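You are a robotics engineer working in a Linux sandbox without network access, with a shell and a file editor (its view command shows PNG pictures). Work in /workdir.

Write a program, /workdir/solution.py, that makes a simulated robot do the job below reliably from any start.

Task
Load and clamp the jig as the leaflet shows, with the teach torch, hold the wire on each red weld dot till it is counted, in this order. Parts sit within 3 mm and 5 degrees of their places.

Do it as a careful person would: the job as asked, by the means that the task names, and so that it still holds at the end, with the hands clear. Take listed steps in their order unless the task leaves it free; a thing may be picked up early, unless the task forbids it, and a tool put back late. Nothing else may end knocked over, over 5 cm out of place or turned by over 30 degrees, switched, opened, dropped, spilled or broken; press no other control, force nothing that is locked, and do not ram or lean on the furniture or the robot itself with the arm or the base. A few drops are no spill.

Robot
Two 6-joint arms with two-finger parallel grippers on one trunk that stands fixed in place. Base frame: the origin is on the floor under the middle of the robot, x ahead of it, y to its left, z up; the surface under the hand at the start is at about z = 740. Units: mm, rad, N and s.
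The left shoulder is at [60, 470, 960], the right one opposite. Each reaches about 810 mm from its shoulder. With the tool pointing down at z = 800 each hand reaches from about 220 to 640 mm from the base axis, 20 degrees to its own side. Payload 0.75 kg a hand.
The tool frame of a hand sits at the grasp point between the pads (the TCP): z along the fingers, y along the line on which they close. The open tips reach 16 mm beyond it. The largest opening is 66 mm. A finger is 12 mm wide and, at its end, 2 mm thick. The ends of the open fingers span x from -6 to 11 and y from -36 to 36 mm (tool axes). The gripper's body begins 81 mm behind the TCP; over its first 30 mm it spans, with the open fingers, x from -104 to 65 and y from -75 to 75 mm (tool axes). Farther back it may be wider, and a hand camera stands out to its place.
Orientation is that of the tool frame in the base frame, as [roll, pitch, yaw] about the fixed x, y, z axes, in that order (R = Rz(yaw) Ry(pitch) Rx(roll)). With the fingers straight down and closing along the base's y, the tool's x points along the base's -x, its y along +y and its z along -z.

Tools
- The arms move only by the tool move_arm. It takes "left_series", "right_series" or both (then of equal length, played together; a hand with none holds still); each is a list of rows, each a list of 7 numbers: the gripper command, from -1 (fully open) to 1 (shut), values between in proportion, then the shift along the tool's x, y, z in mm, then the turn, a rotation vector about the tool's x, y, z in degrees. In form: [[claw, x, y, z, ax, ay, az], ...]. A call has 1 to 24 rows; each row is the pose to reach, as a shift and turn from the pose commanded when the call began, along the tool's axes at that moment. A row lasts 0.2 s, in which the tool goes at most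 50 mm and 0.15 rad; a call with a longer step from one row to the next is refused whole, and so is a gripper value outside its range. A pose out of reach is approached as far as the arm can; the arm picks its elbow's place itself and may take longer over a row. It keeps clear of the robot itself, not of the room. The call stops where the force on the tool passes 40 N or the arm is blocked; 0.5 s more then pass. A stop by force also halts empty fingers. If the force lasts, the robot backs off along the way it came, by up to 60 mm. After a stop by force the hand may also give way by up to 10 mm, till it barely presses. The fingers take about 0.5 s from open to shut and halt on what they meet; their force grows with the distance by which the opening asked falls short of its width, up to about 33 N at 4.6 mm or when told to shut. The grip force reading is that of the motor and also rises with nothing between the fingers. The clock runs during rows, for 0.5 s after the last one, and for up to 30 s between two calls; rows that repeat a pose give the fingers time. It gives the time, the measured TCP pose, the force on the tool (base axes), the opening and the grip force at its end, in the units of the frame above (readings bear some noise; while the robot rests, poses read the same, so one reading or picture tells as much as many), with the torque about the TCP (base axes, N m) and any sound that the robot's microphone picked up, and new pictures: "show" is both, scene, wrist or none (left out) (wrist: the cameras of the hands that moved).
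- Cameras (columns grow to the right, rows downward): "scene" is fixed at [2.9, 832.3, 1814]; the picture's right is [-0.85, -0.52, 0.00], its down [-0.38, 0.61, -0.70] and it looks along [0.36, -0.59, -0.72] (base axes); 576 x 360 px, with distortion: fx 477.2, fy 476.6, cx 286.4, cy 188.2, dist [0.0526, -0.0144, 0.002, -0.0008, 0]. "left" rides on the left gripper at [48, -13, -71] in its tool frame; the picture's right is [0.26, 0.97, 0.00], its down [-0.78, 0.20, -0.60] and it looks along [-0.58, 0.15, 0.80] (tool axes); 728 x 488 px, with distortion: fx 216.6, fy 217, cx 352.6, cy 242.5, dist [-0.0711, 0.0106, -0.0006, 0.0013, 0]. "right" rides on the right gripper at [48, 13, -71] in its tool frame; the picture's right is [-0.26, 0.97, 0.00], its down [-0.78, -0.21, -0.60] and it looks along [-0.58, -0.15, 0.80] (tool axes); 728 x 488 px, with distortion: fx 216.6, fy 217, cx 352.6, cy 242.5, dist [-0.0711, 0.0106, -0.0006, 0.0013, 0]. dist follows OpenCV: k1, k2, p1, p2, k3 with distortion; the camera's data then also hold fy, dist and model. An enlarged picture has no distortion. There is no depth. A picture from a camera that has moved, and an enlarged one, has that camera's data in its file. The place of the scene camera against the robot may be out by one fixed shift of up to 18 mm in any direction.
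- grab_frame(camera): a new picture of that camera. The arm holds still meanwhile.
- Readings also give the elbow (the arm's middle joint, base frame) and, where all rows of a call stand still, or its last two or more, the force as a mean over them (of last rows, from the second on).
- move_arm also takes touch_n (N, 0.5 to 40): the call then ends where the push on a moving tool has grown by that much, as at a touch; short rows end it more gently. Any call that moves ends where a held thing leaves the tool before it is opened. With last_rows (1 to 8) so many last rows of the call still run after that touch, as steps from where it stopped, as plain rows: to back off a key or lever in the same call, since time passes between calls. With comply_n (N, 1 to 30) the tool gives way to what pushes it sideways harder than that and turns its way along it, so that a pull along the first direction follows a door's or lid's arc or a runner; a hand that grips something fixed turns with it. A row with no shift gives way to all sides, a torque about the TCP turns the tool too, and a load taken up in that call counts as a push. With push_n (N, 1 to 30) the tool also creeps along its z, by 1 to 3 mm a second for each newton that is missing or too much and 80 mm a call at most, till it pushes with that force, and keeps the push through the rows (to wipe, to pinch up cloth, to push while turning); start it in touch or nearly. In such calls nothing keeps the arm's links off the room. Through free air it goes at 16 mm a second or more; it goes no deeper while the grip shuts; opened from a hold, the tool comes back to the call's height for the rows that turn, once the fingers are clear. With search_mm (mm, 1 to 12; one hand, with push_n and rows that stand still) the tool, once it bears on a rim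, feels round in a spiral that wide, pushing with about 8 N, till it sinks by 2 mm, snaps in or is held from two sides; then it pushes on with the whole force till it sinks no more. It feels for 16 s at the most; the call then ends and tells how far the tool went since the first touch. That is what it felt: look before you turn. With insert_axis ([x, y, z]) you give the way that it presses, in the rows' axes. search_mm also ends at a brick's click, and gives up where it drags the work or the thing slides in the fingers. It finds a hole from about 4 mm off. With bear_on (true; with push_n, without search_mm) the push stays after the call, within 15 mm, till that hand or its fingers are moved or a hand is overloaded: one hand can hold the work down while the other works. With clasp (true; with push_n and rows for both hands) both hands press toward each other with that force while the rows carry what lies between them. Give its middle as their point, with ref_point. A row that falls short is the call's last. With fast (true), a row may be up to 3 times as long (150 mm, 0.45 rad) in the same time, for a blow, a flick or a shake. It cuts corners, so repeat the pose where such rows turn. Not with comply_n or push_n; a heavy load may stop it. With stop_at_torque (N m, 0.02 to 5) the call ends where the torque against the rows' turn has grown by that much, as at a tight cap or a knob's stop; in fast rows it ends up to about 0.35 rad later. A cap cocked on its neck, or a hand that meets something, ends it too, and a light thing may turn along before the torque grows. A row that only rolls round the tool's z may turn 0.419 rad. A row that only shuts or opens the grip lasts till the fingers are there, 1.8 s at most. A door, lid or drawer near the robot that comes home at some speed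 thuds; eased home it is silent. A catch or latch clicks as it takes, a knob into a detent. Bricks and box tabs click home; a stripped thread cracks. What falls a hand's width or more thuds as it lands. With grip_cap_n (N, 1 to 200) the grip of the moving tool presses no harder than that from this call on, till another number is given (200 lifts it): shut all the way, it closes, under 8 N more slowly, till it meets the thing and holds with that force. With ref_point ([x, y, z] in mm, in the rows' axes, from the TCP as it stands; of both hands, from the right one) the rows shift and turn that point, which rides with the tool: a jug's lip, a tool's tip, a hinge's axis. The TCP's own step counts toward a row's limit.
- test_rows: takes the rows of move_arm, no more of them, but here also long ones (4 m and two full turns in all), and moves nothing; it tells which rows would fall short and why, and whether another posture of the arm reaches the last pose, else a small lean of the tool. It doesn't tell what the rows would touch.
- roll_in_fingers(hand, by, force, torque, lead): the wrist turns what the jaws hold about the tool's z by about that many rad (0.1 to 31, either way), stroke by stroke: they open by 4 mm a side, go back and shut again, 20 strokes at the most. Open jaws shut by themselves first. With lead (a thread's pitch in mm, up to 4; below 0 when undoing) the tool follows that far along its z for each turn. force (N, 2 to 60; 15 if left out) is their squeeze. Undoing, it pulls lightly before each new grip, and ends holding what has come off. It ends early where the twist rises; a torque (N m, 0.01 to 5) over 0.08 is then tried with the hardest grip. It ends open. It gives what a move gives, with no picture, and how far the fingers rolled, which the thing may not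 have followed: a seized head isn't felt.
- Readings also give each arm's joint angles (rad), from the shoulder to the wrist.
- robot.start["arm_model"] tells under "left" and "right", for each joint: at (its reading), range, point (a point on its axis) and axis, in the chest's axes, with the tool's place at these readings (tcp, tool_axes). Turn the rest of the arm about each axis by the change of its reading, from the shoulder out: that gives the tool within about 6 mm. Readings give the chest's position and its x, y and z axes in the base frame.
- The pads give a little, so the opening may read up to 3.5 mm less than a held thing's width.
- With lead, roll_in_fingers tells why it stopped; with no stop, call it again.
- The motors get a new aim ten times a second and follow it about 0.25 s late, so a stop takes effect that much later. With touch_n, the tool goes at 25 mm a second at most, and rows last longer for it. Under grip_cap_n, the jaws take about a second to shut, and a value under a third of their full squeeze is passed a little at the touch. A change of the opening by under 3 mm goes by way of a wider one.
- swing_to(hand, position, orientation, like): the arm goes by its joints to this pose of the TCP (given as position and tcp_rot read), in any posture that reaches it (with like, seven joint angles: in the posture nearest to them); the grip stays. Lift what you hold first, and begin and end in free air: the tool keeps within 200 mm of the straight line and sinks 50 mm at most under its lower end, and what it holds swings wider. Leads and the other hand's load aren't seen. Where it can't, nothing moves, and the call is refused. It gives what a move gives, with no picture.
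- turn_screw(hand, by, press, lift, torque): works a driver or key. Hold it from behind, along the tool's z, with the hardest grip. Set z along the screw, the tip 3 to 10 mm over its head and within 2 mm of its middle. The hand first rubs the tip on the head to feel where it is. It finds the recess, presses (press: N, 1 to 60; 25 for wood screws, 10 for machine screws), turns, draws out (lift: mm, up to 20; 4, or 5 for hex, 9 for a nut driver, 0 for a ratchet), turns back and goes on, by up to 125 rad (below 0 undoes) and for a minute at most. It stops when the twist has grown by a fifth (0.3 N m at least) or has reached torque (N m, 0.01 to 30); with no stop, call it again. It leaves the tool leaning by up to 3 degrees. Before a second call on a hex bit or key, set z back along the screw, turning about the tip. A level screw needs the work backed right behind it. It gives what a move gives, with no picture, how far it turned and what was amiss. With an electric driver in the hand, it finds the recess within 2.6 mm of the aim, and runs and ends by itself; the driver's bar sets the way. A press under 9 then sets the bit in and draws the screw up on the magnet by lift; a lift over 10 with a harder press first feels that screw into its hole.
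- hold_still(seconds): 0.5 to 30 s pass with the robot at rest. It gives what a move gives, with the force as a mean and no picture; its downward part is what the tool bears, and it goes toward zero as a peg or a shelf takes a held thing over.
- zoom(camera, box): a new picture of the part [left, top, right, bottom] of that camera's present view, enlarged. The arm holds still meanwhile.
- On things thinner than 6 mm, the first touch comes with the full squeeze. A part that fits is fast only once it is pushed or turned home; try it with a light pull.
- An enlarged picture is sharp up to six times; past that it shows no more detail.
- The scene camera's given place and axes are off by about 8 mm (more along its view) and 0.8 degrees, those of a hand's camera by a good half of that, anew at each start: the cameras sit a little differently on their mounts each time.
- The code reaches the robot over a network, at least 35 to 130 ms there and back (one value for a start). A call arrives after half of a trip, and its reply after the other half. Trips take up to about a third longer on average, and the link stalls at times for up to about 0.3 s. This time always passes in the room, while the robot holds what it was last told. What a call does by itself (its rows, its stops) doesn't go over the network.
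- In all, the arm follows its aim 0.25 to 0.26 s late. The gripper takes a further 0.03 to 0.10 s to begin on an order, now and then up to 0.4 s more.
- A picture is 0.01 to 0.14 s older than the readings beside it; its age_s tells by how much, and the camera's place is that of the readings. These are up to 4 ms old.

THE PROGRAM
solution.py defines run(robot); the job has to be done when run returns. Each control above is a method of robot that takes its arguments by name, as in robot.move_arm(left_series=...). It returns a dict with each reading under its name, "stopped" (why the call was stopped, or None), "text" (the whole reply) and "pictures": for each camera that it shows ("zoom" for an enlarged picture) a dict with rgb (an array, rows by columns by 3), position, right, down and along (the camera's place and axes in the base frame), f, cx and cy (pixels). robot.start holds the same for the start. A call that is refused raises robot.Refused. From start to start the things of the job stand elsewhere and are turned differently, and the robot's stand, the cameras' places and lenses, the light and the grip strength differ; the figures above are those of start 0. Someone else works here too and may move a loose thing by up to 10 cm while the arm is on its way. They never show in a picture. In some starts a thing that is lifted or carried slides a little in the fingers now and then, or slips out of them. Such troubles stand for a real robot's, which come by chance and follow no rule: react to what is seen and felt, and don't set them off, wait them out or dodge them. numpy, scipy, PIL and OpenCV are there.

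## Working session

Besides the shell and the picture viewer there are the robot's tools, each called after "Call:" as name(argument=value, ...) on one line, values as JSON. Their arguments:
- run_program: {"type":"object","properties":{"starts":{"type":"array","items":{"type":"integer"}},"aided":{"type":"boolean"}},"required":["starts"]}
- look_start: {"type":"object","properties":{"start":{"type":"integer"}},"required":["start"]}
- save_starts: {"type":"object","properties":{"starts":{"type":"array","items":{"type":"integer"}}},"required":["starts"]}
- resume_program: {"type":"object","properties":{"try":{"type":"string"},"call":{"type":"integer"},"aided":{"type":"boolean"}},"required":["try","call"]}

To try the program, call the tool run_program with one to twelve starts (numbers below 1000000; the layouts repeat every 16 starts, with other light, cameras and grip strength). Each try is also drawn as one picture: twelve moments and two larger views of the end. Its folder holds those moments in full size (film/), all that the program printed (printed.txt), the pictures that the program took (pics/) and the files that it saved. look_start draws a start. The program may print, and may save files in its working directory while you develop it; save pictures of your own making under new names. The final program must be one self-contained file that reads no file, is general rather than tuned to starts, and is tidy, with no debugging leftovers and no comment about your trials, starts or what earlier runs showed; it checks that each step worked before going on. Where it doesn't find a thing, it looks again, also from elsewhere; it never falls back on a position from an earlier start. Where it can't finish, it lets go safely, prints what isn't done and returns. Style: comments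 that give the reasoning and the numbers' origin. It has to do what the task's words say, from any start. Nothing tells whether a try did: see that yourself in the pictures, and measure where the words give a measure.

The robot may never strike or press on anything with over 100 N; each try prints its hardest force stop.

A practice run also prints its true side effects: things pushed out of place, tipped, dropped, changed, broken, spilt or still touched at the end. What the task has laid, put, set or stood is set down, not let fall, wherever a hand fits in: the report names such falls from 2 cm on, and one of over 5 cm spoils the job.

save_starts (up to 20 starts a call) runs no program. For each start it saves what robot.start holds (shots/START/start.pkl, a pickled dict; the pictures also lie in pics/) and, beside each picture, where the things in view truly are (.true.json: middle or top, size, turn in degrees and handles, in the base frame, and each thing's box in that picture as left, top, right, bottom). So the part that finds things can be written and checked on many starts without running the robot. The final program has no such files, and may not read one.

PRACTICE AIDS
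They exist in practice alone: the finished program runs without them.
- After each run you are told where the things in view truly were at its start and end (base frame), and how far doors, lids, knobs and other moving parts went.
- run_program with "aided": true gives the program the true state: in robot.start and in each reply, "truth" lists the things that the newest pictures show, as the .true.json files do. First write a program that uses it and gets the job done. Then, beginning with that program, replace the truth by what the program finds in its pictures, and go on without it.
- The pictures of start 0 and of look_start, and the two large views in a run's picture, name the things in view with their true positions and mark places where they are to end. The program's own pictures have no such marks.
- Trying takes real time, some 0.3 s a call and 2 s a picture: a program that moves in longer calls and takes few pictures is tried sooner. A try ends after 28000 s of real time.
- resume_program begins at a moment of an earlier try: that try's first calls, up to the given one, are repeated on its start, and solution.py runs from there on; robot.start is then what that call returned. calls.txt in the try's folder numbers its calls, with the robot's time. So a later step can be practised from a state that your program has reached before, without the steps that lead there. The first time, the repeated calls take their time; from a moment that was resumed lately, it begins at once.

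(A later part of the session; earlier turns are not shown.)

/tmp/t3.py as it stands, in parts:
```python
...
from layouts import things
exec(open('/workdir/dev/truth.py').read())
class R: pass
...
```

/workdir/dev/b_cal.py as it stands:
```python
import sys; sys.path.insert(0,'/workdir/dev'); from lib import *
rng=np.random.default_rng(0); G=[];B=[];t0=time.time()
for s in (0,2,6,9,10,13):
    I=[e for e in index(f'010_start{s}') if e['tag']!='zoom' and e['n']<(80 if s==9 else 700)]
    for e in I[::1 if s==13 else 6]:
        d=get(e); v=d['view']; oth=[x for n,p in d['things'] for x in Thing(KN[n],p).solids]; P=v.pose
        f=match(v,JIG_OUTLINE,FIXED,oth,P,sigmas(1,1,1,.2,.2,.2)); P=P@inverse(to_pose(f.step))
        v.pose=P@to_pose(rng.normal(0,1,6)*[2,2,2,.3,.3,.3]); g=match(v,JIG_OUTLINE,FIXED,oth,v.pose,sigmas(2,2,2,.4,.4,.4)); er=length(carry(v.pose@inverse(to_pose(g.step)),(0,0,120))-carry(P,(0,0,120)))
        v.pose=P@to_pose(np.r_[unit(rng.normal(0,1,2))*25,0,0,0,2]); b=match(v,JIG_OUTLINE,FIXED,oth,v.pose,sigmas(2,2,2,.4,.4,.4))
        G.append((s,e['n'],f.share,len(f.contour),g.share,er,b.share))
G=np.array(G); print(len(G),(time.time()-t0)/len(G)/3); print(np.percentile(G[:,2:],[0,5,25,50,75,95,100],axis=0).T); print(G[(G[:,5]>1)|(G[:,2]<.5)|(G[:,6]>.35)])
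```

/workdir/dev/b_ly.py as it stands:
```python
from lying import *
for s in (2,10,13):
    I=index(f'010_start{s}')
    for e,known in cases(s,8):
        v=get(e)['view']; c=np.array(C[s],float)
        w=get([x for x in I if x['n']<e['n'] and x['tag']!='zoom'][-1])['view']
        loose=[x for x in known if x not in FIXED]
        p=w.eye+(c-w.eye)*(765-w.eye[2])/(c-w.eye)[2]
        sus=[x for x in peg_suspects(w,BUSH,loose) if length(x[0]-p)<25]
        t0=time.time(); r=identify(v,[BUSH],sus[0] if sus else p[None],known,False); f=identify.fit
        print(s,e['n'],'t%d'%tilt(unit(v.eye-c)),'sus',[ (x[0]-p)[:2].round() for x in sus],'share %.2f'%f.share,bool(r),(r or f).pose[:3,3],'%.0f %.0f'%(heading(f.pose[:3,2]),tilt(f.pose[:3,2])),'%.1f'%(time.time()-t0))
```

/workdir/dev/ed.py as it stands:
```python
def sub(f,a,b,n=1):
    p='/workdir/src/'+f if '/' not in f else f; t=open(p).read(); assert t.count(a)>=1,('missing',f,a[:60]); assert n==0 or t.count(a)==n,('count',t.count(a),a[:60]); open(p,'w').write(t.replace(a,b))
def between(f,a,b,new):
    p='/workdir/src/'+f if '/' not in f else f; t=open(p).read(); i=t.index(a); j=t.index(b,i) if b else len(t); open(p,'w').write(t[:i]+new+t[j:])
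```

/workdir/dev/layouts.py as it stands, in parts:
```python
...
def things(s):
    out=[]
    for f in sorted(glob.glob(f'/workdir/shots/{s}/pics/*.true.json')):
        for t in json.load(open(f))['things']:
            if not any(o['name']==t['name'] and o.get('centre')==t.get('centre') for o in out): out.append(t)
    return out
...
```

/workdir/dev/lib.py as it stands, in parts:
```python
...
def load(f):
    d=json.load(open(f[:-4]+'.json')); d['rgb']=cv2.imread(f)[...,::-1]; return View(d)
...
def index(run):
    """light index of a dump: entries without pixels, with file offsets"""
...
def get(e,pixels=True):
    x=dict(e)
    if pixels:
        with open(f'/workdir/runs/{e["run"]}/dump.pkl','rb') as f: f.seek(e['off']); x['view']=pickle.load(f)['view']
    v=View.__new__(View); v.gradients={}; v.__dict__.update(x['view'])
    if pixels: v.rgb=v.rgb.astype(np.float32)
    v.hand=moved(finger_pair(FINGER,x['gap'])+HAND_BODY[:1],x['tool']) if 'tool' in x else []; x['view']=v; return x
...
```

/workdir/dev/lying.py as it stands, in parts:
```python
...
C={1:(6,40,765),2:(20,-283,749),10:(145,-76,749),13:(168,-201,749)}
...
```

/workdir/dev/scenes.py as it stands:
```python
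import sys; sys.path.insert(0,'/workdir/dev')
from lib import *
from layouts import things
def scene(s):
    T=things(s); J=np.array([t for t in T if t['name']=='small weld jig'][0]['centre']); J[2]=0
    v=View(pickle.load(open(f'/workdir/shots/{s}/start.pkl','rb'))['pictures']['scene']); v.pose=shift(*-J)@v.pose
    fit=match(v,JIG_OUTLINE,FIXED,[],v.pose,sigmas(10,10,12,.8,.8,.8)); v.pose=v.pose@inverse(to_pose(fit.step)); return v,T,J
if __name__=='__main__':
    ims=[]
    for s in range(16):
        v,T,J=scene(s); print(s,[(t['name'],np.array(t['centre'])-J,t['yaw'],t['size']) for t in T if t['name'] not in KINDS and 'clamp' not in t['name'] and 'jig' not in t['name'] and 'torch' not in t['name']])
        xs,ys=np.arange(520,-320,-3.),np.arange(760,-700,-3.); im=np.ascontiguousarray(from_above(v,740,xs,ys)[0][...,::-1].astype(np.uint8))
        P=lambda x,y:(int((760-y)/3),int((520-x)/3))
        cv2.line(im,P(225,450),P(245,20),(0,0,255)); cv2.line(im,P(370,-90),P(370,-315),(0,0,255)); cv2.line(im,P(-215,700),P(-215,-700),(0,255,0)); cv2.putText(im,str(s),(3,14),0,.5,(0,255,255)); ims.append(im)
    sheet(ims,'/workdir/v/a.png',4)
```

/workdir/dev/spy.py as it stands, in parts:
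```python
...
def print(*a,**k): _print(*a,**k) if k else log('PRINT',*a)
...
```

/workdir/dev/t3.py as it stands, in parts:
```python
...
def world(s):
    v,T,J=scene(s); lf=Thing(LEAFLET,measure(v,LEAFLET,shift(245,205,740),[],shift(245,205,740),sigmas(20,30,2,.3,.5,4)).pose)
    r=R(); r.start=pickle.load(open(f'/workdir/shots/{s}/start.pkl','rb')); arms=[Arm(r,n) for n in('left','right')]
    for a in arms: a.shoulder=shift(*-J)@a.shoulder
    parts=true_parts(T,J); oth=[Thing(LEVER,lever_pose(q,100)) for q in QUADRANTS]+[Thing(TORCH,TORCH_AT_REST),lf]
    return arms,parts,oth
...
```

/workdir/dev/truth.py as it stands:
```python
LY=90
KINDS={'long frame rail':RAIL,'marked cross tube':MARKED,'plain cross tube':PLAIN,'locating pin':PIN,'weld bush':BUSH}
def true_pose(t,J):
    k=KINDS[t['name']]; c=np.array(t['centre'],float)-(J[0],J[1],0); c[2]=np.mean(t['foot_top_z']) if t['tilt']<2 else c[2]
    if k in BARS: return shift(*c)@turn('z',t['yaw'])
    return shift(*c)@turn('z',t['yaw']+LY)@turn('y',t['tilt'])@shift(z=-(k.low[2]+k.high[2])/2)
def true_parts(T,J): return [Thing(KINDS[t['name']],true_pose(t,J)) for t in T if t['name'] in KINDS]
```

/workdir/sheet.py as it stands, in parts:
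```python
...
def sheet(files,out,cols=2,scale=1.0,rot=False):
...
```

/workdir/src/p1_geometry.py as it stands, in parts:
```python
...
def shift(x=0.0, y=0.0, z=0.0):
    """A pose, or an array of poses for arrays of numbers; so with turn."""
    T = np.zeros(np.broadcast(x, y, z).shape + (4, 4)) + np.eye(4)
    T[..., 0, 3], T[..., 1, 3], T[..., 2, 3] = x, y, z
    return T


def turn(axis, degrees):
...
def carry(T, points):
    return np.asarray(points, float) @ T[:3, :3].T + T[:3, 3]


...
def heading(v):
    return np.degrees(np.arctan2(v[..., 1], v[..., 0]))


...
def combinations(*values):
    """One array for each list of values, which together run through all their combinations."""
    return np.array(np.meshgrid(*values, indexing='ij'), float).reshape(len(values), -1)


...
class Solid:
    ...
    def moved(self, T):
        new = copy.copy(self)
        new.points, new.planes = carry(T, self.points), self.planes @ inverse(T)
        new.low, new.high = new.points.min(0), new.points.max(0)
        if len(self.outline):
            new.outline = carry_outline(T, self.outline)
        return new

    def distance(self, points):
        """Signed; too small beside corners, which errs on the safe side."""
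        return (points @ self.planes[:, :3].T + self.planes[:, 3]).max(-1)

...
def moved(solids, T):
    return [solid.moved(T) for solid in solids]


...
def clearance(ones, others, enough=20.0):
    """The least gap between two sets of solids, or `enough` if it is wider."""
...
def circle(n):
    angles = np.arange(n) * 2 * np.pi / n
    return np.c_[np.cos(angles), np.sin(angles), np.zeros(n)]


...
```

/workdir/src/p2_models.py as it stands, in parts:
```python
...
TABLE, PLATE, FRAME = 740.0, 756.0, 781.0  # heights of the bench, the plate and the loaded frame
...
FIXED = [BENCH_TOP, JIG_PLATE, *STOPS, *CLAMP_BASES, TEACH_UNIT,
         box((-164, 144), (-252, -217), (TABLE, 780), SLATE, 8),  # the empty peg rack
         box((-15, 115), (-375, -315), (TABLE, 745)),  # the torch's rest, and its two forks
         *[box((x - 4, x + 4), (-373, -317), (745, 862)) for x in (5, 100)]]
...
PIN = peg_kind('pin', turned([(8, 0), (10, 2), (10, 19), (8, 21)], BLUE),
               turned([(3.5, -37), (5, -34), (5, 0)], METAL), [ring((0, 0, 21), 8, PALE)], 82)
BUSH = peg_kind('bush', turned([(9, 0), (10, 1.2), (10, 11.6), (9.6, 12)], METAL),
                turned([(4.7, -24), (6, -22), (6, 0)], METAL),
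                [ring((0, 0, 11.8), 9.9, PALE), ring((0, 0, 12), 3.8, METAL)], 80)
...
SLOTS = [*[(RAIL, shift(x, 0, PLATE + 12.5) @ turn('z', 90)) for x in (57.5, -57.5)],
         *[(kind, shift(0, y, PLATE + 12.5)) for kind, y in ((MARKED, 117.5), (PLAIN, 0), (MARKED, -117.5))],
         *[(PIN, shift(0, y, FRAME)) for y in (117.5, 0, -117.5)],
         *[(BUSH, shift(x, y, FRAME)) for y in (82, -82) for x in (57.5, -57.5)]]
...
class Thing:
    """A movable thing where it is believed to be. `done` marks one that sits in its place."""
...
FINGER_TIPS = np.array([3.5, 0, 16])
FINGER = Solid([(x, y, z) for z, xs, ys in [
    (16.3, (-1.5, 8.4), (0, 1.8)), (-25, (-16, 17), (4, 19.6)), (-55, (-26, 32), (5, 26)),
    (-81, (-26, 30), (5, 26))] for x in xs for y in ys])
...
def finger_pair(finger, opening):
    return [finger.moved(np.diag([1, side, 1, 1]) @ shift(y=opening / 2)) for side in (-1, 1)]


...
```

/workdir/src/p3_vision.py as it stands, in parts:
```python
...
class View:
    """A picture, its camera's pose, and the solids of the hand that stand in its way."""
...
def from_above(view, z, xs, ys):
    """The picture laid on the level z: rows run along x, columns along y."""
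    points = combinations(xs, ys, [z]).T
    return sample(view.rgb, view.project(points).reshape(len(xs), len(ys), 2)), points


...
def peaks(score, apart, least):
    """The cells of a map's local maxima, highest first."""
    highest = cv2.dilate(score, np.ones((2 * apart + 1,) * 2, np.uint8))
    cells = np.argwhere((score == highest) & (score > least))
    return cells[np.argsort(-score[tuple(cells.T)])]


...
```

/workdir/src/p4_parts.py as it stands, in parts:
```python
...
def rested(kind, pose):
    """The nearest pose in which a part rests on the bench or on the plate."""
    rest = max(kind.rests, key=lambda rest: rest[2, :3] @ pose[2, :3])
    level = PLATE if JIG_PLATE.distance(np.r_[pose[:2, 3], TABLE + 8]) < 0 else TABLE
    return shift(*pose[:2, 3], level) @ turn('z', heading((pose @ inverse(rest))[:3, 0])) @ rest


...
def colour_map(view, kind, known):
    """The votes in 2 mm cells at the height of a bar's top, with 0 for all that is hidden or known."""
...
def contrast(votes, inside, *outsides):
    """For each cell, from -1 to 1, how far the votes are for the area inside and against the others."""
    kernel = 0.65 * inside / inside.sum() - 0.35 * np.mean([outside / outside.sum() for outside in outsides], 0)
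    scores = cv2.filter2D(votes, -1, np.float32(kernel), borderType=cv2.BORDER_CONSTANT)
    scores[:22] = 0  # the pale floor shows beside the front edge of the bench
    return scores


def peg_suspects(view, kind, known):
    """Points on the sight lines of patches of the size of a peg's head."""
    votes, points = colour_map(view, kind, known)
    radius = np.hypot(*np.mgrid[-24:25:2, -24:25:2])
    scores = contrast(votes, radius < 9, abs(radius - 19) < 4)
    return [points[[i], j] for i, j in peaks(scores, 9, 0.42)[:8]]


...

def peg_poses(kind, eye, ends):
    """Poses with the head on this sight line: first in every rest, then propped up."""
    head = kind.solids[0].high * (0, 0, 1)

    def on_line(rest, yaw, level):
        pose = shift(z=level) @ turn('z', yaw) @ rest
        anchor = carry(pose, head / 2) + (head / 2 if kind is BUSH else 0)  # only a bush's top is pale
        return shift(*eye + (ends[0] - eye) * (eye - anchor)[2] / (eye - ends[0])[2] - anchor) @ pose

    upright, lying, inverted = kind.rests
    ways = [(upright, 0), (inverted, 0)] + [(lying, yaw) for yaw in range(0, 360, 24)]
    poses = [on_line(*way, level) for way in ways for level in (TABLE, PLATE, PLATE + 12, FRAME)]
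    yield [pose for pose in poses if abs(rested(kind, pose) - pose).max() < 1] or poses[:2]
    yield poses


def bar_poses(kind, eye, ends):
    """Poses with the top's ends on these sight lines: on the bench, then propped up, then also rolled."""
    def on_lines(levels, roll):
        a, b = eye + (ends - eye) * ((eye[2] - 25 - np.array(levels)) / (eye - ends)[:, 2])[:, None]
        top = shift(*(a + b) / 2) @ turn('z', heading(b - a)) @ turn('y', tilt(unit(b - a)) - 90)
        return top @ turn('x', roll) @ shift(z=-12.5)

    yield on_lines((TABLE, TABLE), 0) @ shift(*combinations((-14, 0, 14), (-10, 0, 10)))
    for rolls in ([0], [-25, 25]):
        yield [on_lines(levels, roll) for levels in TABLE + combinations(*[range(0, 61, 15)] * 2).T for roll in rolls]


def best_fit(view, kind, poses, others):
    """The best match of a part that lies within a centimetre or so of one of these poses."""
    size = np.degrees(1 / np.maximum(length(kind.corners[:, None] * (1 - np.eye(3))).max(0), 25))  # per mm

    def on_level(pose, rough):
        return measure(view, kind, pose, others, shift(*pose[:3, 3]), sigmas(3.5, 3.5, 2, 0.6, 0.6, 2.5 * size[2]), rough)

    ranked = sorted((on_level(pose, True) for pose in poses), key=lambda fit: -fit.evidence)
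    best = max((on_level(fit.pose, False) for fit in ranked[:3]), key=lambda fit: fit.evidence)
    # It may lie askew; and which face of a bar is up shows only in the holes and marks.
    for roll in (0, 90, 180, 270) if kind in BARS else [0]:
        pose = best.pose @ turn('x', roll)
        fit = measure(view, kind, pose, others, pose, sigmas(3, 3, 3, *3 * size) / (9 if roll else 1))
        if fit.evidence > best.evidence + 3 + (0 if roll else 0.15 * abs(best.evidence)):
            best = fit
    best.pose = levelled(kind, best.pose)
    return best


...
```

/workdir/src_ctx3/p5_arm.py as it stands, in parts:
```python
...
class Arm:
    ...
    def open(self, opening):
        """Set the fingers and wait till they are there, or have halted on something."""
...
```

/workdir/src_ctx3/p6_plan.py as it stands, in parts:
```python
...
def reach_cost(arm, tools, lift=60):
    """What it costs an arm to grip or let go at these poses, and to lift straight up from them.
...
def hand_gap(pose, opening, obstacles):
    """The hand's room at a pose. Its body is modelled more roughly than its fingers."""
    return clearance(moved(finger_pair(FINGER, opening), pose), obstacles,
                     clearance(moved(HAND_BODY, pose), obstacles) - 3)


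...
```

```bash
cd /workdir/dev && export OMP_NUM_THREADS=1 OPENBLAS_NUM_THREADS=1 && cat > /tmp/t.py <<'E'
from lying import *
ims=[]
for s,ns in ((2,(46,143,205)),(13,(506,571)),(10,(168,))):
    I=index(f'010_start{s}')
    for n in ns:
        w=get([x for x in I if x['n']<n and x['tag']!='zoom'][-1])['view']; c=C[s]
        im=from_above(w,755,np.arange(c[0]+100,c[0]-100,-1.),np.arange(c[1]+100,c[1]-100,-1.))[0]
        red,_,blue=np.moveaxis(w.rgb,2,0); wood=(blue<0.8*red)&(blue>0.3*red)&(red>60); light=np.median(red[wood])
        p=(1.5*im.min(2)-.5*im.max(2))/light; print(s,n,light,'wood',np.percentile(((1.5*w.rgb.min(2)-.5*w.rgb.max(2))/light)[wood],[50,90]),'bush',np.sort(p[80:120,80:120].ravel())[[-50,-150,-250,-400]])
        ims.append(np.vstack([im[...,::-1].astype(np.uint8),cv2.applyColorMap(np.uint8(np.clip(p*255,0,255)),cv2.COLORMAP_JET)]))
sheet(ims,'/workdir/v/a.png',6,1)
E
PYTHONPATH=. python3 /tmp/t.py
```

```text
Traceback (most recent call last):
  File "/tmp/t.py", line 1, in <module>
    from lying import *
  File "/workdir/dev/lying.py", line 2, in <module>
    from lib import *
  File "/workdir/dev/lib.py", line 2, in <module>
    for _f in sorted(glob.glob('/workdir/src/p*.py')): exec(compile(open(_f).read(),_f,'exec'))
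                                                       ~~~~^^^^^^^^^^^^^^^^^^^^^^^^^^^^^^^^^^^^
  File "/workdir/src/p1_geometry.py", line 16, in <module>
    import cv2
ModuleNotFoundError: No module named 'cv2'
```

View /workdir/v/a.png

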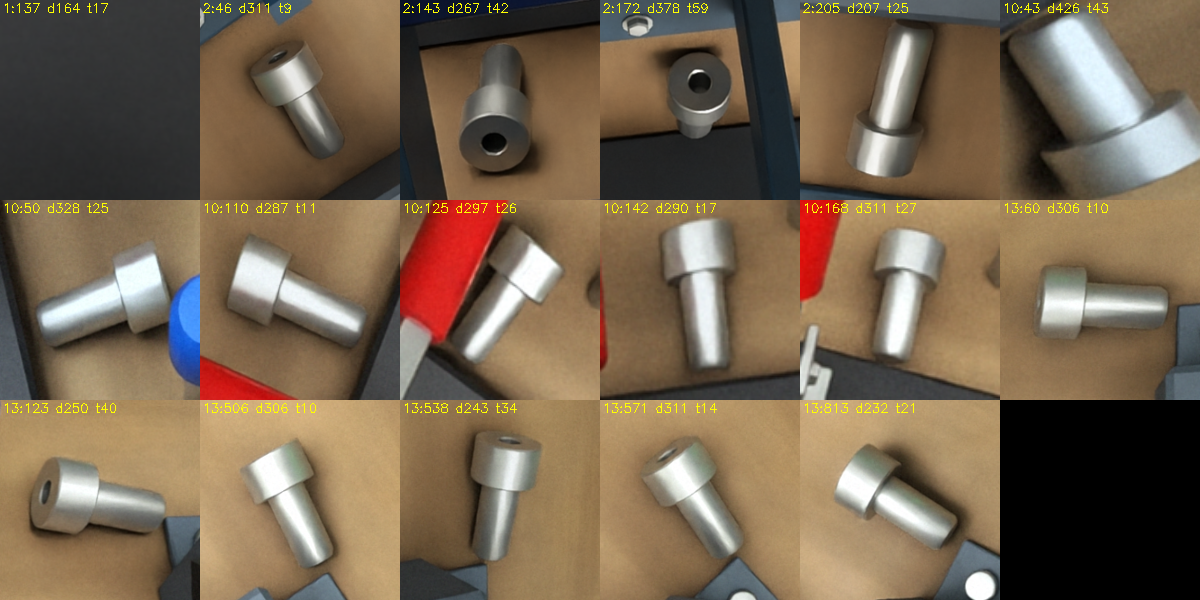

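```bash
cd /workdir/dev && export OMP_NUM_THREADS=1 OPENBLAS_NUM_THREADS=1 && cp /tmp/t.py ./tmp.py && python3 tmp.py
```

```text
2 46 199.0 wood [0.43 0.56] bush [1.14 0.87 0.64 0.45]
2 143 215.0 wood [0.41 0.58] bush [0.88 0.61 0.48 0.39]
2 205 199.0 wood [0.4  0.63] bush [1.18 1.01 0.75 0.49]
13 506 216.0 wood [0.47 0.62] bush [1.16 1.05 0.82 0.55]
13 571 214.0 wood [0.47 0.63] bush [1.12 0.92 0.68 0.47]
10 168 194.0 wood [0.42 0.55] bush [1.25 1.14 1.   0.68]
```

View /workdir/v/a.png

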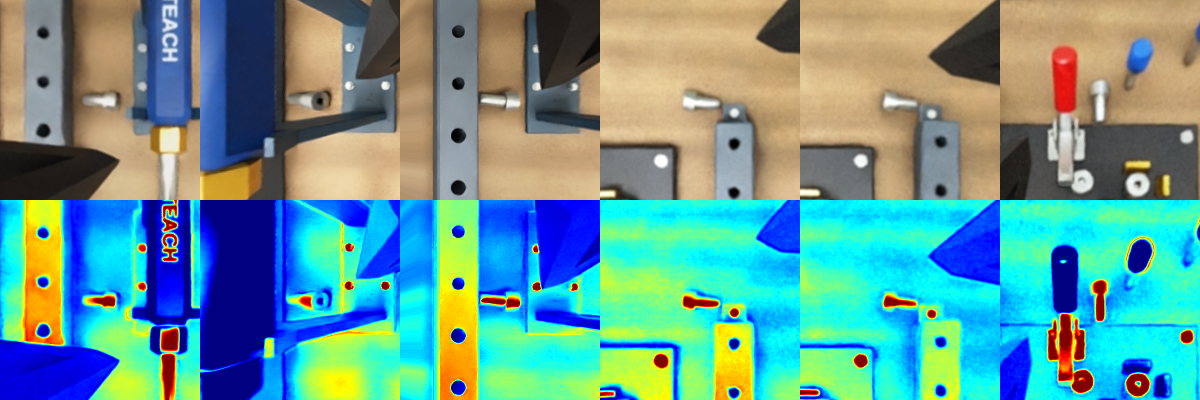

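```bash
cd /workdir/dev && export OMP_NUM_THREADS=1 OPENBLAS_NUM_THREADS=1 && python3 - <<'E'
from ed import *
between('p4_parts.py','def peg_suspects','def bar_suspects','''def peg_suspects(view, kind, known):
    """Points on the sight lines of patches like a peg's head, or like the glint along a fallen bush."""
    votes, points = colour_map(view, kind, known)
    x, y = np.mgrid[-24:25:2, -24:25:2]
    radius = np.hypot(x, y)
    scores = [contrast(votes, radius < 9, abs(radius - 19) < 4)]
    for way in circle(16)[:8] if kind is BUSH else []:
        across = abs(y * way[0] - x * way[1])
        scores.append(contrast(votes, (across < 3) & (radius < 14), (across > 9) & (radius < 20), radius > 22) - 0.2)
    return [points[[i], j] for i, j in peaks(np.max(scores, 0), 9, 0.42)[:8]]


''')
E
(python3 b_sus.py | cut -c1-900) & python3 b_ly.py > /tmp/ly1; wait
python3 - <<'E'
from ed import *
between('p3_vision.py','    return np.where(tones.any(-1), np.einsum','\n\nclass Match','''    change = 1.2 * np.einsum('...i,...i', fall, fall) - 0.3 * fall.sum(-1) ** 2  # glints have no hue
    return np.where(tones.any(-1), np.einsum('...i,...i', fall, tones), np.sqrt(abs(change)))
''')
E
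python3 b_ly.py > /tmp/ly2; paste <(sed 's/array//' /tmp/ly1) <(sed 's/.*share//' /tmp/ly2)
```

```text
{'rail false': 0, 'plai n': 42, 'plai hit': 41, 'plai false': 1, 'pin n': 58, 'pin hit': 53, 'pin false': 10, 'bush n': 112, 'bush hit': 105, 'bush false': 37, 'views': 61, 'rail n': 33, 'rail hit': 33} 0.9586512651599821
('0:14', 'bu', -75, -46) ('0:16', 'bu', -75, -46) ('2:9', 'bu', 166, -89) ('2:41', 'bu', 18, -289) ('2:69', 'bu', 63, -37) ('6:99', 'pi', 205, -160) ('6:140', 'pi', 205, -160) ('9:10', 'pi', 141, -104) ('9:10', 'pi', 59, -190) ('9:28', 'pl', 147, 195) ('9:34', 'pi', 163, 62) ('9:34', 'bu', 204, -84) ('9:38', 'bu', -97, -78)
[('0:14', -44, 180), ('0:14', -202, -34), ('0:16', -138, 204), ('0:44', -196, -224), ('2:17', -170, -248), ('2:64', -58, -208), ('10:48', -206, -86), ('10:84', -206, 114), ('13:59', -132, -228), ('13:79', 152, -184)]
2 46 t9 sus [([-1., -1.])] share 0.63 True [  19.26 -287.22  749.73] -94 80 0.3	 0.61 True [  19.27 -287.22  749.73] -94 80 0.3
2 143 t42 sus [] share 0.67 True [  18.67 -288.12  749.73] -94 80 0.3	 0.68 True [  18.65 -288.16  749.73] -94 80 0.3
2 172 t59 sus [] share 0.76 True [  21.   -287.34  749.73] -95 80 0.3	 0.75 True [  20.99 -287.31  749.73] -95 80 0.3
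2 205 t25 sus [([-0., -2.])] share 0.45 False [  20.38 -292.01  747.65] -91 80 0.3	 0.43 False [  20.52 -290.95  748.09] -92 80 0.3
10 43 t43 sus [([-3.,  1.])] share 0.24 False [141.71 -73.13 750.69] -164 80 0.3	 0.23 False [150.39 -87.39 749.49] 66 180 0.2
10 50 t25 sus [([-2., -1.])] share 0.32 False [138.32 -69.74 747.28] 179 80 0.3	 0.72 True [151.01 -76.63 749.73] 1 80 0.3
10 110 t11 sus [([4., 0.])] share 0.63 True [150.81 -73.69 749.73] 2 80 0.2	 0.69 True [151.43 -76.08 749.73] 2 79 0.3
10 125 t26 sus [([ 5., -2.])] share 0.73 True [150.93 -73.   749.73] 3 80 0.2	 0.75 True [150.99 -75.81 749.73] 2 80 0.3
10 142 t17 sus [([ 0., -0.])] share 0.48 False [151.96 -73.16 749.7 ] 11 80 0.2	 0.44 False [151.8  -73.02 750.11] 11 80 0.2
10 168 t27 sus [([3., 0.])] share 0.53 False [152.14 -71.89 750.85] 12 80 0.2	 0.58 True [150.97 -76.   749.73] 1 80 0.3
13 60 t10 sus [([-1.,  3.])] share 0.66 True [ 167.6  -195.45  749.73] 84 80 0.2	 0.65 True [ 167.59 -195.44  749.73] 84 80 0.3
13 123 t40 sus [([-1., -0.])] share 0.69 True [ 168.16 -195.27  749.73] 84 80 0.3	 0.71 True [ 168.15 -195.26  749.73] 84 80 0.3
13 506 t10 sus [([-2.,  3.])] share 0.79 True [ 165.69 -195.91  749.73] 84 81 0.3	 0.80 True [ 165.68 -195.91  749.73] 84 81 0.3
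13 538 t34 sus [([0., 1.])] share 0.68 True [ 168.   -194.95  749.73] 84 80 0.3	 0.71 True [ 167.95 -194.95  749.73] 84 80 0.3
13 571 t14 sus [([-0.,  3.])] share 0.67 True [ 167.9  -195.64  749.73] 84 80 0.3	 0.68 True [ 167.9  -195.6   749.73] 84 80 0.3
13 813 t21 sus [([-1.,  7.])] share 0.47 False [ 170.2  -194.62  750.81] 76 80 0.3	 0.66 True [ 167.51 -195.25  749.73] 84 80 0.3
13 841 t13 sus [([-3.,  5.])] share 0.72 True [ 167.22 -195.36  749.73] 84 80 0.3	 0.63 True [ 167.72 -194.44  749.73] 82 80 0.3
13 850 t46 sus [([5., 6.])] share 0.74 True [ 168.24 -195.12  749.73] 84 81 0.3	 0.76 True [ 168.28 -195.05  749.73] 83 81 0.3
```

```bash
cd /workdir/dev && export OMP_NUM_THREADS=1 OPENBLAS_NUM_THREADS=1 && python3 - <<'E'
from ed import *
between('p4_parts.py','def peg_poses','def bar_poses','''def peg_poses(kind, eye, ends):
    """Poses with the coloured patch on this sight line: first in every rest, then propped up."""
    upright, lying, inverted = kind.rests

    def on_line(rest, yaw, level):
        pose = shift(z=level) @ turn('z', yaw) @ rest
        anchor = carry(pose, (0, 0, 11 if kind is PIN or rest is upright else -3))
        return shift(*eye + (ends[0] - eye) * (eye - anchor)[2] / (eye - ends[0])[2] - anchor) @ pose

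    ways = [(upright, 0), (inverted, 0)] + [(lying, yaw) for yaw in range(0, 360, 15)]
    poses = [on_line(*way, level) for way in ways for level in (TABLE, PLATE, PLATE + 12, FRAME)]
    yield [pose for pose in poses if abs(rested(kind, pose) - pose).max() < 1] or poses[:2]
    yield poses


''')
sub('p4_parts.py','ranked[:3]','ranked[:4]')
E
python3 b_ly.py | sed 's/sus.*share//' & python3 b_cal.py | tail -3 | cut -c1-400; wait; python3 b_id.py a & python3 b_id.py b; wait; python3 b_id.py r 0 1
```

```text
2 46 t9  0.64 True [  19.31 -287.09  749.73] -94 80 0.5
2 143 t42  0.70 True [  18.66 -288.14  749.73] -94 80 0.4
2 172 t59  0.75 True [  20.99 -287.36  749.73] -95 80 0.4
2 205 t25  0.42 False [  20.97 -292.85  745.87] -91 80 0.4
10 43 t43  0.55 False [148.99 -80.86 751.26] -0 80 0.4
10 50 t25  0.72 True [150.99 -76.63 749.73] 1 80 0.4
10 110 t11  0.64 True [151.12 -75.58 749.73] 4 80 0.4
10 125 t26  0.75 True [150.95 -75.83 749.73] 2 80 0.4
10 142 t17  0.50 False [152.48 -80.16 748.39] -8 80 0.3
10 168 t27  0.62 True [151.02 -76.02 749.73] 1 80 0.4
13 60 t10  0.65 True [ 167.6  -195.41  749.73] 84 80 0.4
13 123 t40  0.71 True [ 168.14 -195.26  749.73] 84 80 0.4
13 506 t10  0.80 True [ 165.68 -195.96  749.73] 84 81 0.4
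13 538 t34  0.71 True [ 168.   -194.95  749.73] 84 80 0.5
13 571 t14  0.68 True [ 168.02 -195.28  749.73] 84 80 0.5
13 813 t21  0.50 False [ 167.53 -193.86  749.59] 84 80 0.4
13 841 t13  0.75 True [ 167.23 -195.38  749.73] 84 80 0.5
13 850 t46  0.77 True [ 168.42 -195.28  749.73] 84 80 0.4
 [ 13.   477.     0.72 211.     0.71   1.14   0.01]
 [ 13.   519.     0.64 504.     0.66   3.55   0.01]
 [ 13.   662.     0.64 506.     0.63   1.56   0.04]]
Fbush 114 ok 3 bad 0 share [0.   0.03 0.22 0.63 0.86] err [0. 0.] t 0.3
Fpin 36 ok 1 bad 0 share [-0.    0.    0.15  0.5   0.86] err [0. 0.] t 0.3
Fplai 36 ok 0 bad 0 share [-0.    0.02  0.09  0.4   0.75] err [0. 0.] t 0.6
bush 100 ok 98 bad 18 share [0.39 0.66 0.83 0.9  0.96] err [ 2.25 14.36] t 0.3
bushL 15 ok 12 bad 3 share [0.3  0.37 0.65 0.75 0.8 ] err [ 3.6  35.25] t 0.3
mark 24 ok 24 bad 2 share [0.71 0.81 0.94 0.96 0.97] err [1.79 3.28] t 0.6
pin 56 ok 55 bad 14 share [0.45 0.8  0.87 0.92 0.95] err [ 1.94 10.52] t 0.3
plai 11 ok 11 bad 0 share [0.86 0.89 0.93 0.94 0.95] err [1.6  3.11] t 0.6
rail 30 ok 30 bad 8 share [0.8  0.87 0.92 0.96 0.97] err [ 2.06 10.59] t 0.4
```

```bash
cd /workdir/dev && export OMP_NUM_THREADS=1 OPENBLAS_NUM_THREADS=1 && cat > tmp.py <<'E'
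from scenes import *
ims=[]
for s,c in ((11,(191,-118)),(27,(191,-118)),(43,(191,-118)),(1,(6,40)),(17,(6,40)),(33,(6,40))):
    v,T,J=scene(s); st=pickle.load(open(f'/workdir/shots/{s}/start.pkl','rb')); col=[]
    for cam in ('scene','right'):
        w=View(st['pictures'][cam]); w.pose=shift(*-J)@w.pose
        if cam=='scene': w=v
        col.append(from_above(w,c[0]<100 and 766 or 750,np.arange(c[0]+80,c[0]-80,-.8),np.arange(c[1]+80,c[1]-80,-.8))[0][...,::-1].astype(np.uint8))
    ims.append(np.vstack(col))
sheet(ims,'/workdir/v/a.png',6,1)
E
python3 tmp.py
```

```text
(no output)
```

View /workdir/v/a.png

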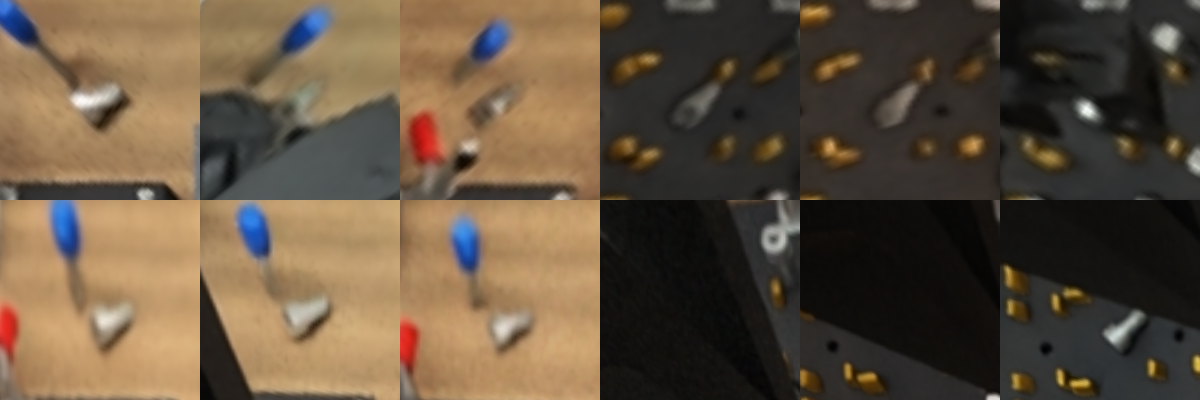

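```bash
cd /workdir/dev && export OMP_NUM_THREADS=1 OPENBLAS_NUM_THREADS=1
python3 - <<'E'
from ed import *
sub('/workdir/dev/truth.py',"turn('z',t['yaw']+LY)","turn('z',HEAD.get(t['yaw'],t['yaw']+LY) if t['tilt']==80 else t['yaw']+LY)")
sub('/workdir/dev/truth.py',"LY=90","LY=90; HEAD={87:140,161:-94,106:2,-4:115,0:84}")
E
cat > tmp.py <<'E'
from t3 import *
for s in map(int,sys.argv[1:]):
    arms,parts,oth=world(s); p=[p for p in parts if p.pose[2,2]<.5][0]
    rest=[q for q in parts if q is not p] if s==33 else [Thing(k,T) for k,T in SLOTS[:11]]
    obs=FIXED+sum([t.solids for t in rest+oth],[])
    h,lean,spin,skew,deep=combinations((6.5,-13),range(20,161,8),np.r_[-30:31:10,150:211:10],(-30,-15,0,15,30),(1,3.5))
    res=[]
    for flip in (0,180):
      H=turn('z',spin)@shift(z=h)@turn('y',180+lean)@turn('z',skew+flip)@shift(z=deep)@shift(*-FINGER_TIPS)
      for a in arms:
        c=reach_cost(a,p.pose@H)
        for i in np.flatnonzero(c<14):
            w=(20*np.cos(np.radians(skew[i]))+10*abs(np.sin(np.radians(skew[i]))) if h[i]>0 else 12/np.cos(np.radians(skew[i]))+12*abs(np.tan(np.radians(skew[i]))))
            g=hand_gap(p.pose@H[i],w+7,obs)
            if g>.5: res.append((round(c[i]+12/(g+1.5),1),a.name[0],h[i],lean[i],spin[i],skew[i],deep[i],flip,round(c[i],1),round(g,1),round(hand_gap(p.pose@H[i],w+7,obs[1:]),1)))
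    print(s,p.place,len(res))
    for name,f in (('plain',lambda r:r[5]==0 and r[6]>2 and r[2]>0),('shallow',lambda r:r[5]==0 and r[2]>0),('stem',lambda r:r[5]==0 and r[2]<0),('skew15',lambda r:abs(r[5])==15),('skew30',lambda r:abs(r[5])==30)):
        X=sorted(filter(f,res)); print('  ',name,len(X),*[' '.join(map(str,r)).replace('.0','')+' |' for r in X[:3]])
E
python3 tmp.py 33 2 10 & python3 tmp.py 11 13 >/tmp/o2; wait; cat /tmp/o2
```

```text
33 [  1.47  43.8  766.04] 666
   plain 36 1.8 r 6.5 68 180 0 3.5 180 0.3 6.4 6.4 | 1.9 r 6.5 60 180 0 3.5 0 0.3 5.9 5.9 | 1.9 r 6.5 60 180 0 3.5 180 0.3 5.9 5.9 |
   shallow 79 1.5 r 6.5 60 180 0 1 0 0.3 8.3 8.3 | 1.5 r 6.5 68 180 0 1 180 0.3 8.9 8.9 | 1.6 r 6.5 68 180 0 1 0 0.4 8.9 8.9 |
   stem 74 2.2 r -13 60 180 0 1 180 0.3 4.9 4.9 | 2.2 r -13 68 180 0 1 180 0.5 5.5 5.5 | 2.3 r -13 60 180 0 1 0 0.4 4.9 4.9 |
   skew15 276 1.5 r 6.5 68 180 -15 1 180 0.3 8.1 8.1 | 1.6 r 6.5 68 180 15 1 0 0.4 8.1 8.1 | 1.7 r 6.5 60 180 -15 1 180 0.3 7 7 |
   skew30 237 1.5 r 6.5 84 170 30 1 0 0.2 7.5 7.5 | 1.5 r 6.5 84 170 30 1 180 0.2 7.5 7.5 | 1.5 r 6.5 92 170 30 1 0 0.2 7.5 7.5 |
2 [  19.59 -288.89  750.04] 11
   plain 4 4.1 r 6.5 108 180 0 3.5 180 0.4 1.8 1.8 | 5.6 r 6.5 108 170 0 3.5 180 0.8 1 1 | 6.2 r 6.5 108 180 0 3.5 0 0.4 0.6 0.6 |
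   shallow 8 3.9 r 6.5 108 170 0 1 180 0.8 2.4 2.4 | 4 r 6.5 108 180 0 1 180 0.4 1.8 1.8 | 4.1 r 6.5 108 180 0 1 0 0.4 1.8 1.8 |
   stem 0
   skew15 3 5.6 r 6.5 108 190 -15 1 180 0.5 0.9 0.9 | 6.4 r 6.5 108 200 -15 1 180 1.1 0.8 0.8 | 7.6 r 6.5 108 160 15 1 180 1.8 0.6 0.6 |
   skew30 0
10 [150.91 -75.79 750.04] 0
   plain 0
   shallow 0
   stem 0
   skew15 0
   skew30 0
11 [ 188.5  -112.64  750.04] 261
   plain 12 4.2 r 6.5 76 160 0 3.5 0 1.4 2.8 8.3 | 4.2 r 6.5 84 160 0 3.5 0 1.4 2.7 17 | 4.8 r 6.5 92 160 0 3.5 180 1.5 2.1 12.9 |
   shallow 31 3.2 r 6.5 76 160 0 1 0 1.4 5.1 8.3 | 3.2 r 6.5 84 160 0 1 0 1.4 5 17 | 3.5 r 6.5 92 160 0 1 180 1.5 4.4 15.1 |
   stem 19 4 r -13 76 160 0 1 0 1.4 3.1 17 | 4.1 r -13 84 160 0 1 0 1.4 3 17 | 4.4 r -13 68 160 0 1 0 1.4 2.5 8.5 |
   skew15 106 3.1 r 6.5 76 160 -15 1 0 1.2 4.8 9.2 | 3.1 r 6.5 84 160 15 1 0 1.2 4.7 12.7 | 3.1 r 6.5 84 160 15 1 180 1.2 4.7 10 |
   skew30 105 2.5 r 6.5 92 160 30 1 0 0.7 5.5 17 | 2.5 r 6.5 92 160 30 1 180 0.8 5.5 17 | 2.7 r 6.5 84 160 30 1 0 0.9 5.1 17 |
13 [ 168.62 -195.12  750.04] 10
   plain 0
   shallow 1 11 r 6.5 92 150 0 1 180 6.4 1.1 1.1 |
   stem 0
   skew15 2 9 r 6.5 92 150 15 1 180 5.9 2.4 6.5 | 11.5 r 6.5 100 160 15 1 180 8.4 2.4 2.4 |
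   skew30 7 5.3 r 6.5 100 150 30 1 0 2.9 3.6 3.7 | 6.9 r 6.5 100 150 30 3.5 0 2.9 1.6 3.7 | 7.5 r 6.5 108 160 30 1 180 3 1.2 1.2 |
```

```bash
cd /workdir/dev && export OMP_NUM_THREADS=1 OPENBLAS_NUM_THREADS=1 && cat > tmp.py <<'E'
from t3 import *
s=10; arms,parts,oth=world(s); p=[p for p in parts if p.pose[2,2]<.5][0]
obs=FIXED+sum([t.solids for t in [Thing(k,T) for k,T in SLOTS[:11]]+oth],[])
a=arms[int(sys.argv[1])]
for h in (7,-12):
  c=carry(p.pose,(0,0,h)); az,lean,roll,deep=combinations(heading(c-a.shoulder[:3,3])+np.arange(-60,61,10),range(20,58,6),range(0,360,10),(0,2))
  H=shift(*c)@turn('z',az)@turn('y',180-lean)@turn('z',roll)@shift(z=deep)@shift(*-FINGER_TIPS); cost=reach_cost(a,H); res=[]
  for i in np.flatnonzero(np.isfinite(cost)):
    T=H[i]; y=(p.solids[int(h<0)].points-c)@T[:3,1]
    o=next((o for o in range(14,60,2) if clearance(moved(finger_pair(FINGER,o),T),p.solids)>1.5),60)
    res.append((round(hand_gap(T,o,obs),1),o,round(cost[i],1),'az',round(az[i]),'lean',lean[i],'skew',round(np.degrees(np.arcsin(T[:3,1]@p.pose[:3,2]))),'tilt',round(np.degrees(np.arcsin(T[2,1]))),deep[i]))
  print(a.name,h,len(res)); [print('  ',*r) for r in sorted(res)[::-1][:5]]
E
python3 tmp.py 0 & python3 tmp.py 1 >/tmp/o2; wait; cat /tmp/o2; python3 - <<'E'
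import pickle,glob,numpy as np,sys
from layouts import things
for s in (1,17,33,2,18,34,10,26,42,13,29,45):
    st=pickle.load(open(f'/workdir/shots/{s}/start.pkl','rb')); print(s,st['chest position'],[t['centre'] for t in things(s) if t['name']=='small weld jig'],end=' | ')
E
```

```text
left 7 1458
   -8.7 26 9.8 az -70 lean 38.0 skew 9 tilt -32 0.0
   -9.3 52 7.5 az -70 lean 38.0 skew 61 tilt 28 0.0
   -9.3 26 8.1 az -60 lean 32.0 skew 9 tilt 30 2.0
   -9.3 24 6.9 az -60 lean 32.0 skew 0 tilt 27 0.0
   -9.4 28 8.5 az -70 lean 38.0 skew 29 tilt -23 0.0
left -12 2133
   -9.0 40 3.0 az -71 lean 38.0 skew 40 tilt -18 0.0
   -9.2 46 6.4 az -11 lean 32.0 skew -51 tilt -30 0.0
   -9.2 40 6.4 az -71 lean 32.0 skew 40 tilt 30 0.0
   -9.2 20 7.5 az -71 lean 32.0 skew 20 tilt -24 0.0
   -9.4 56 3.7 az -71 lean 38.0 skew 60 tilt 28 0.0
right 7 0
right -12 193
   -6.1 40 9.1 az 55 lean 50.0 skew -43 tilt 8 0.0
   -6.2 40 8.5 az 45 lean 44.0 skew -42 tilt 0 0.0
   -6.3 42 9.7 az 55 lean 50.0 skew -43 tilt 8 2.0
   -7.5 34 9.6 az 55 lean 50.0 skew -34 tilt 15 0.0
   -8.4 36 10.2 az 55 lean 50.0 skew -34 tilt 15 2.0
1 [0.1, -0.1, 960.0] [[530.0, -190.0, 770.0]] | 17 [-0.0, -0.3, 959.9] [[530.0, -190.0, 770.0]] | 33 [-0.0, -0.1, 959.9] [[530.0, -190.0, 770.0]] | 2 [-0.0, 0.1, 960.0] [[480.0, -40.0, 770.0]] | 18 [0.0, 0.1, 960.1] [[480.0, -40.0, 770.0]] | 34 [0.0, -0.1, 960.0] [[480.0, -40.0, 770.0]] | 10 [-0.0, 0.1, 960.1] [[430.0, 110.0, 770.0]] | 26 [0.1, -0.0, 960.0] [[430.0, 110.0, 770.0]] | 42 [0.0, -0.0, 960.0] [[430.0, 110.0, 770.0]] | 13 [-0.0, 0.1, 960.0] [[480.0, 60.0, 770.0]] | 29 [0.2, -0.0, 960.1] [[480.0, 60.0, 770.0]] | 45 [0.1, 0.0, 959.9] [[480.0, 60.0, 770.0]] | 
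```

```bash
cd /workdir/dev && export OMP_NUM_THREADS=1 OPENBLAS_NUM_THREADS=1 && cat > tmp.py <<'E'
from t3 import *
s=10; arms,parts,oth=world(s); p=[p for p in parts if p.pose[2,2]<.5][0]
obs=FIXED+sum([t.solids for t in [Thing(k,T) for k,T in SLOTS[:11]]+oth],[])
a=arms[int(sys.argv[1])]; F=finger_pair(FINGER,0); near=[o for o in obs if o.distance(np.array([140,-70,780]))<70]
xs=range(130,180,8)
for z in (750,758):
  print(a.name,z,list(xs))
  for y in range(-58,-95,-6):
    row=[]
    for x in xs:
      c=np.array([x,y,z]); az,lean,roll=combinations(heading(c-a.shoulder[:3,3])+np.arange(-45,46,15),range(21,58,6),(0,30,150,180,210,330))
      H=shift(*c)@turn('z',az)@turn('y',180-lean)@turn('z',roll)@shift(*-FINGER_TIPS); cost=reach_cost(a,H,30)
      row.append(max([clearance(moved(F,T),near) for T in H[cost<12]],default=-99))
    print(y,np.round(row).astype(int))
E
python3 tmp.py 0 & python3 tmp.py 1 >/tmp/o2; wait; cat /tmp/o2
```

```text
left 750 [130, 138, 146, 154, 162, 170, 178]
-58 [-6 -6 -7 -7 -7 -7 -7]
-64 [-8 -8 -8 -9 -8 -8 -8]
-70 [-4 -4 -9 -9 -9 -9 -9]
-76 [-3 -9 -8 -8 -8 -8 -7]
-82 [-5 -6 -6 -5 -7 -6 -6]
-88 [-2 -2 -3 -4 -4 -3 -6]
-94 [-1  0  2  2  1 -4 -2]
left 758 [130, 138, 146, 154, 162, 170, 178]
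-58 [-6 -6 -7 -7 -7 -6 -6]
-64 [-7 -7 -8 -7 -7 -6 -5]
-70 [-3 -3 -8 -8 -7 -6 -4]
-76 [ 2  2 -7 -6 -5 -5 -2]
-82 [ 2 -3 -4 -5 -4 -3 -2]
-88 [ 2  0  0 -2 -3 -2 -1]
-94 [ 3  5  3  2  1 -1  2]
right 750 [130, 138, 146, 154, 162, 170, 178]
-58 [-99 -99 -99 -99 -99 -99 -99]
-64 [ -4 -99 -99 -99 -99 -99 -99]
-70 [ -3  -1 -99 -99 -99 -99 -99]
-76 [ -2  -1   2 -99 -99 -99 -99]
-82 [ -2   1   3 -99 -99 -99 -99]
-88 [ -2   1   4   6 -99 -99 -99]
-94 [ -1   2   5   7   7 -99 -99]
right 758 [130, 138, 146, 154, 162, 170, 178]
-58 [  2   3 -99 -99 -99 -99 -99]
-64 [  2   4   5 -99 -99 -99 -99]
-70 [  2   5   7 -99 -99 -99 -99]
-76 [  2   6   8   7 -99 -99 -99]
-82 [  3   6   8  11  10 -99 -99]
-88 [  4   6   9  11  13  12 -99]
-94 [  4   6   9  12  14  12 -99]
```

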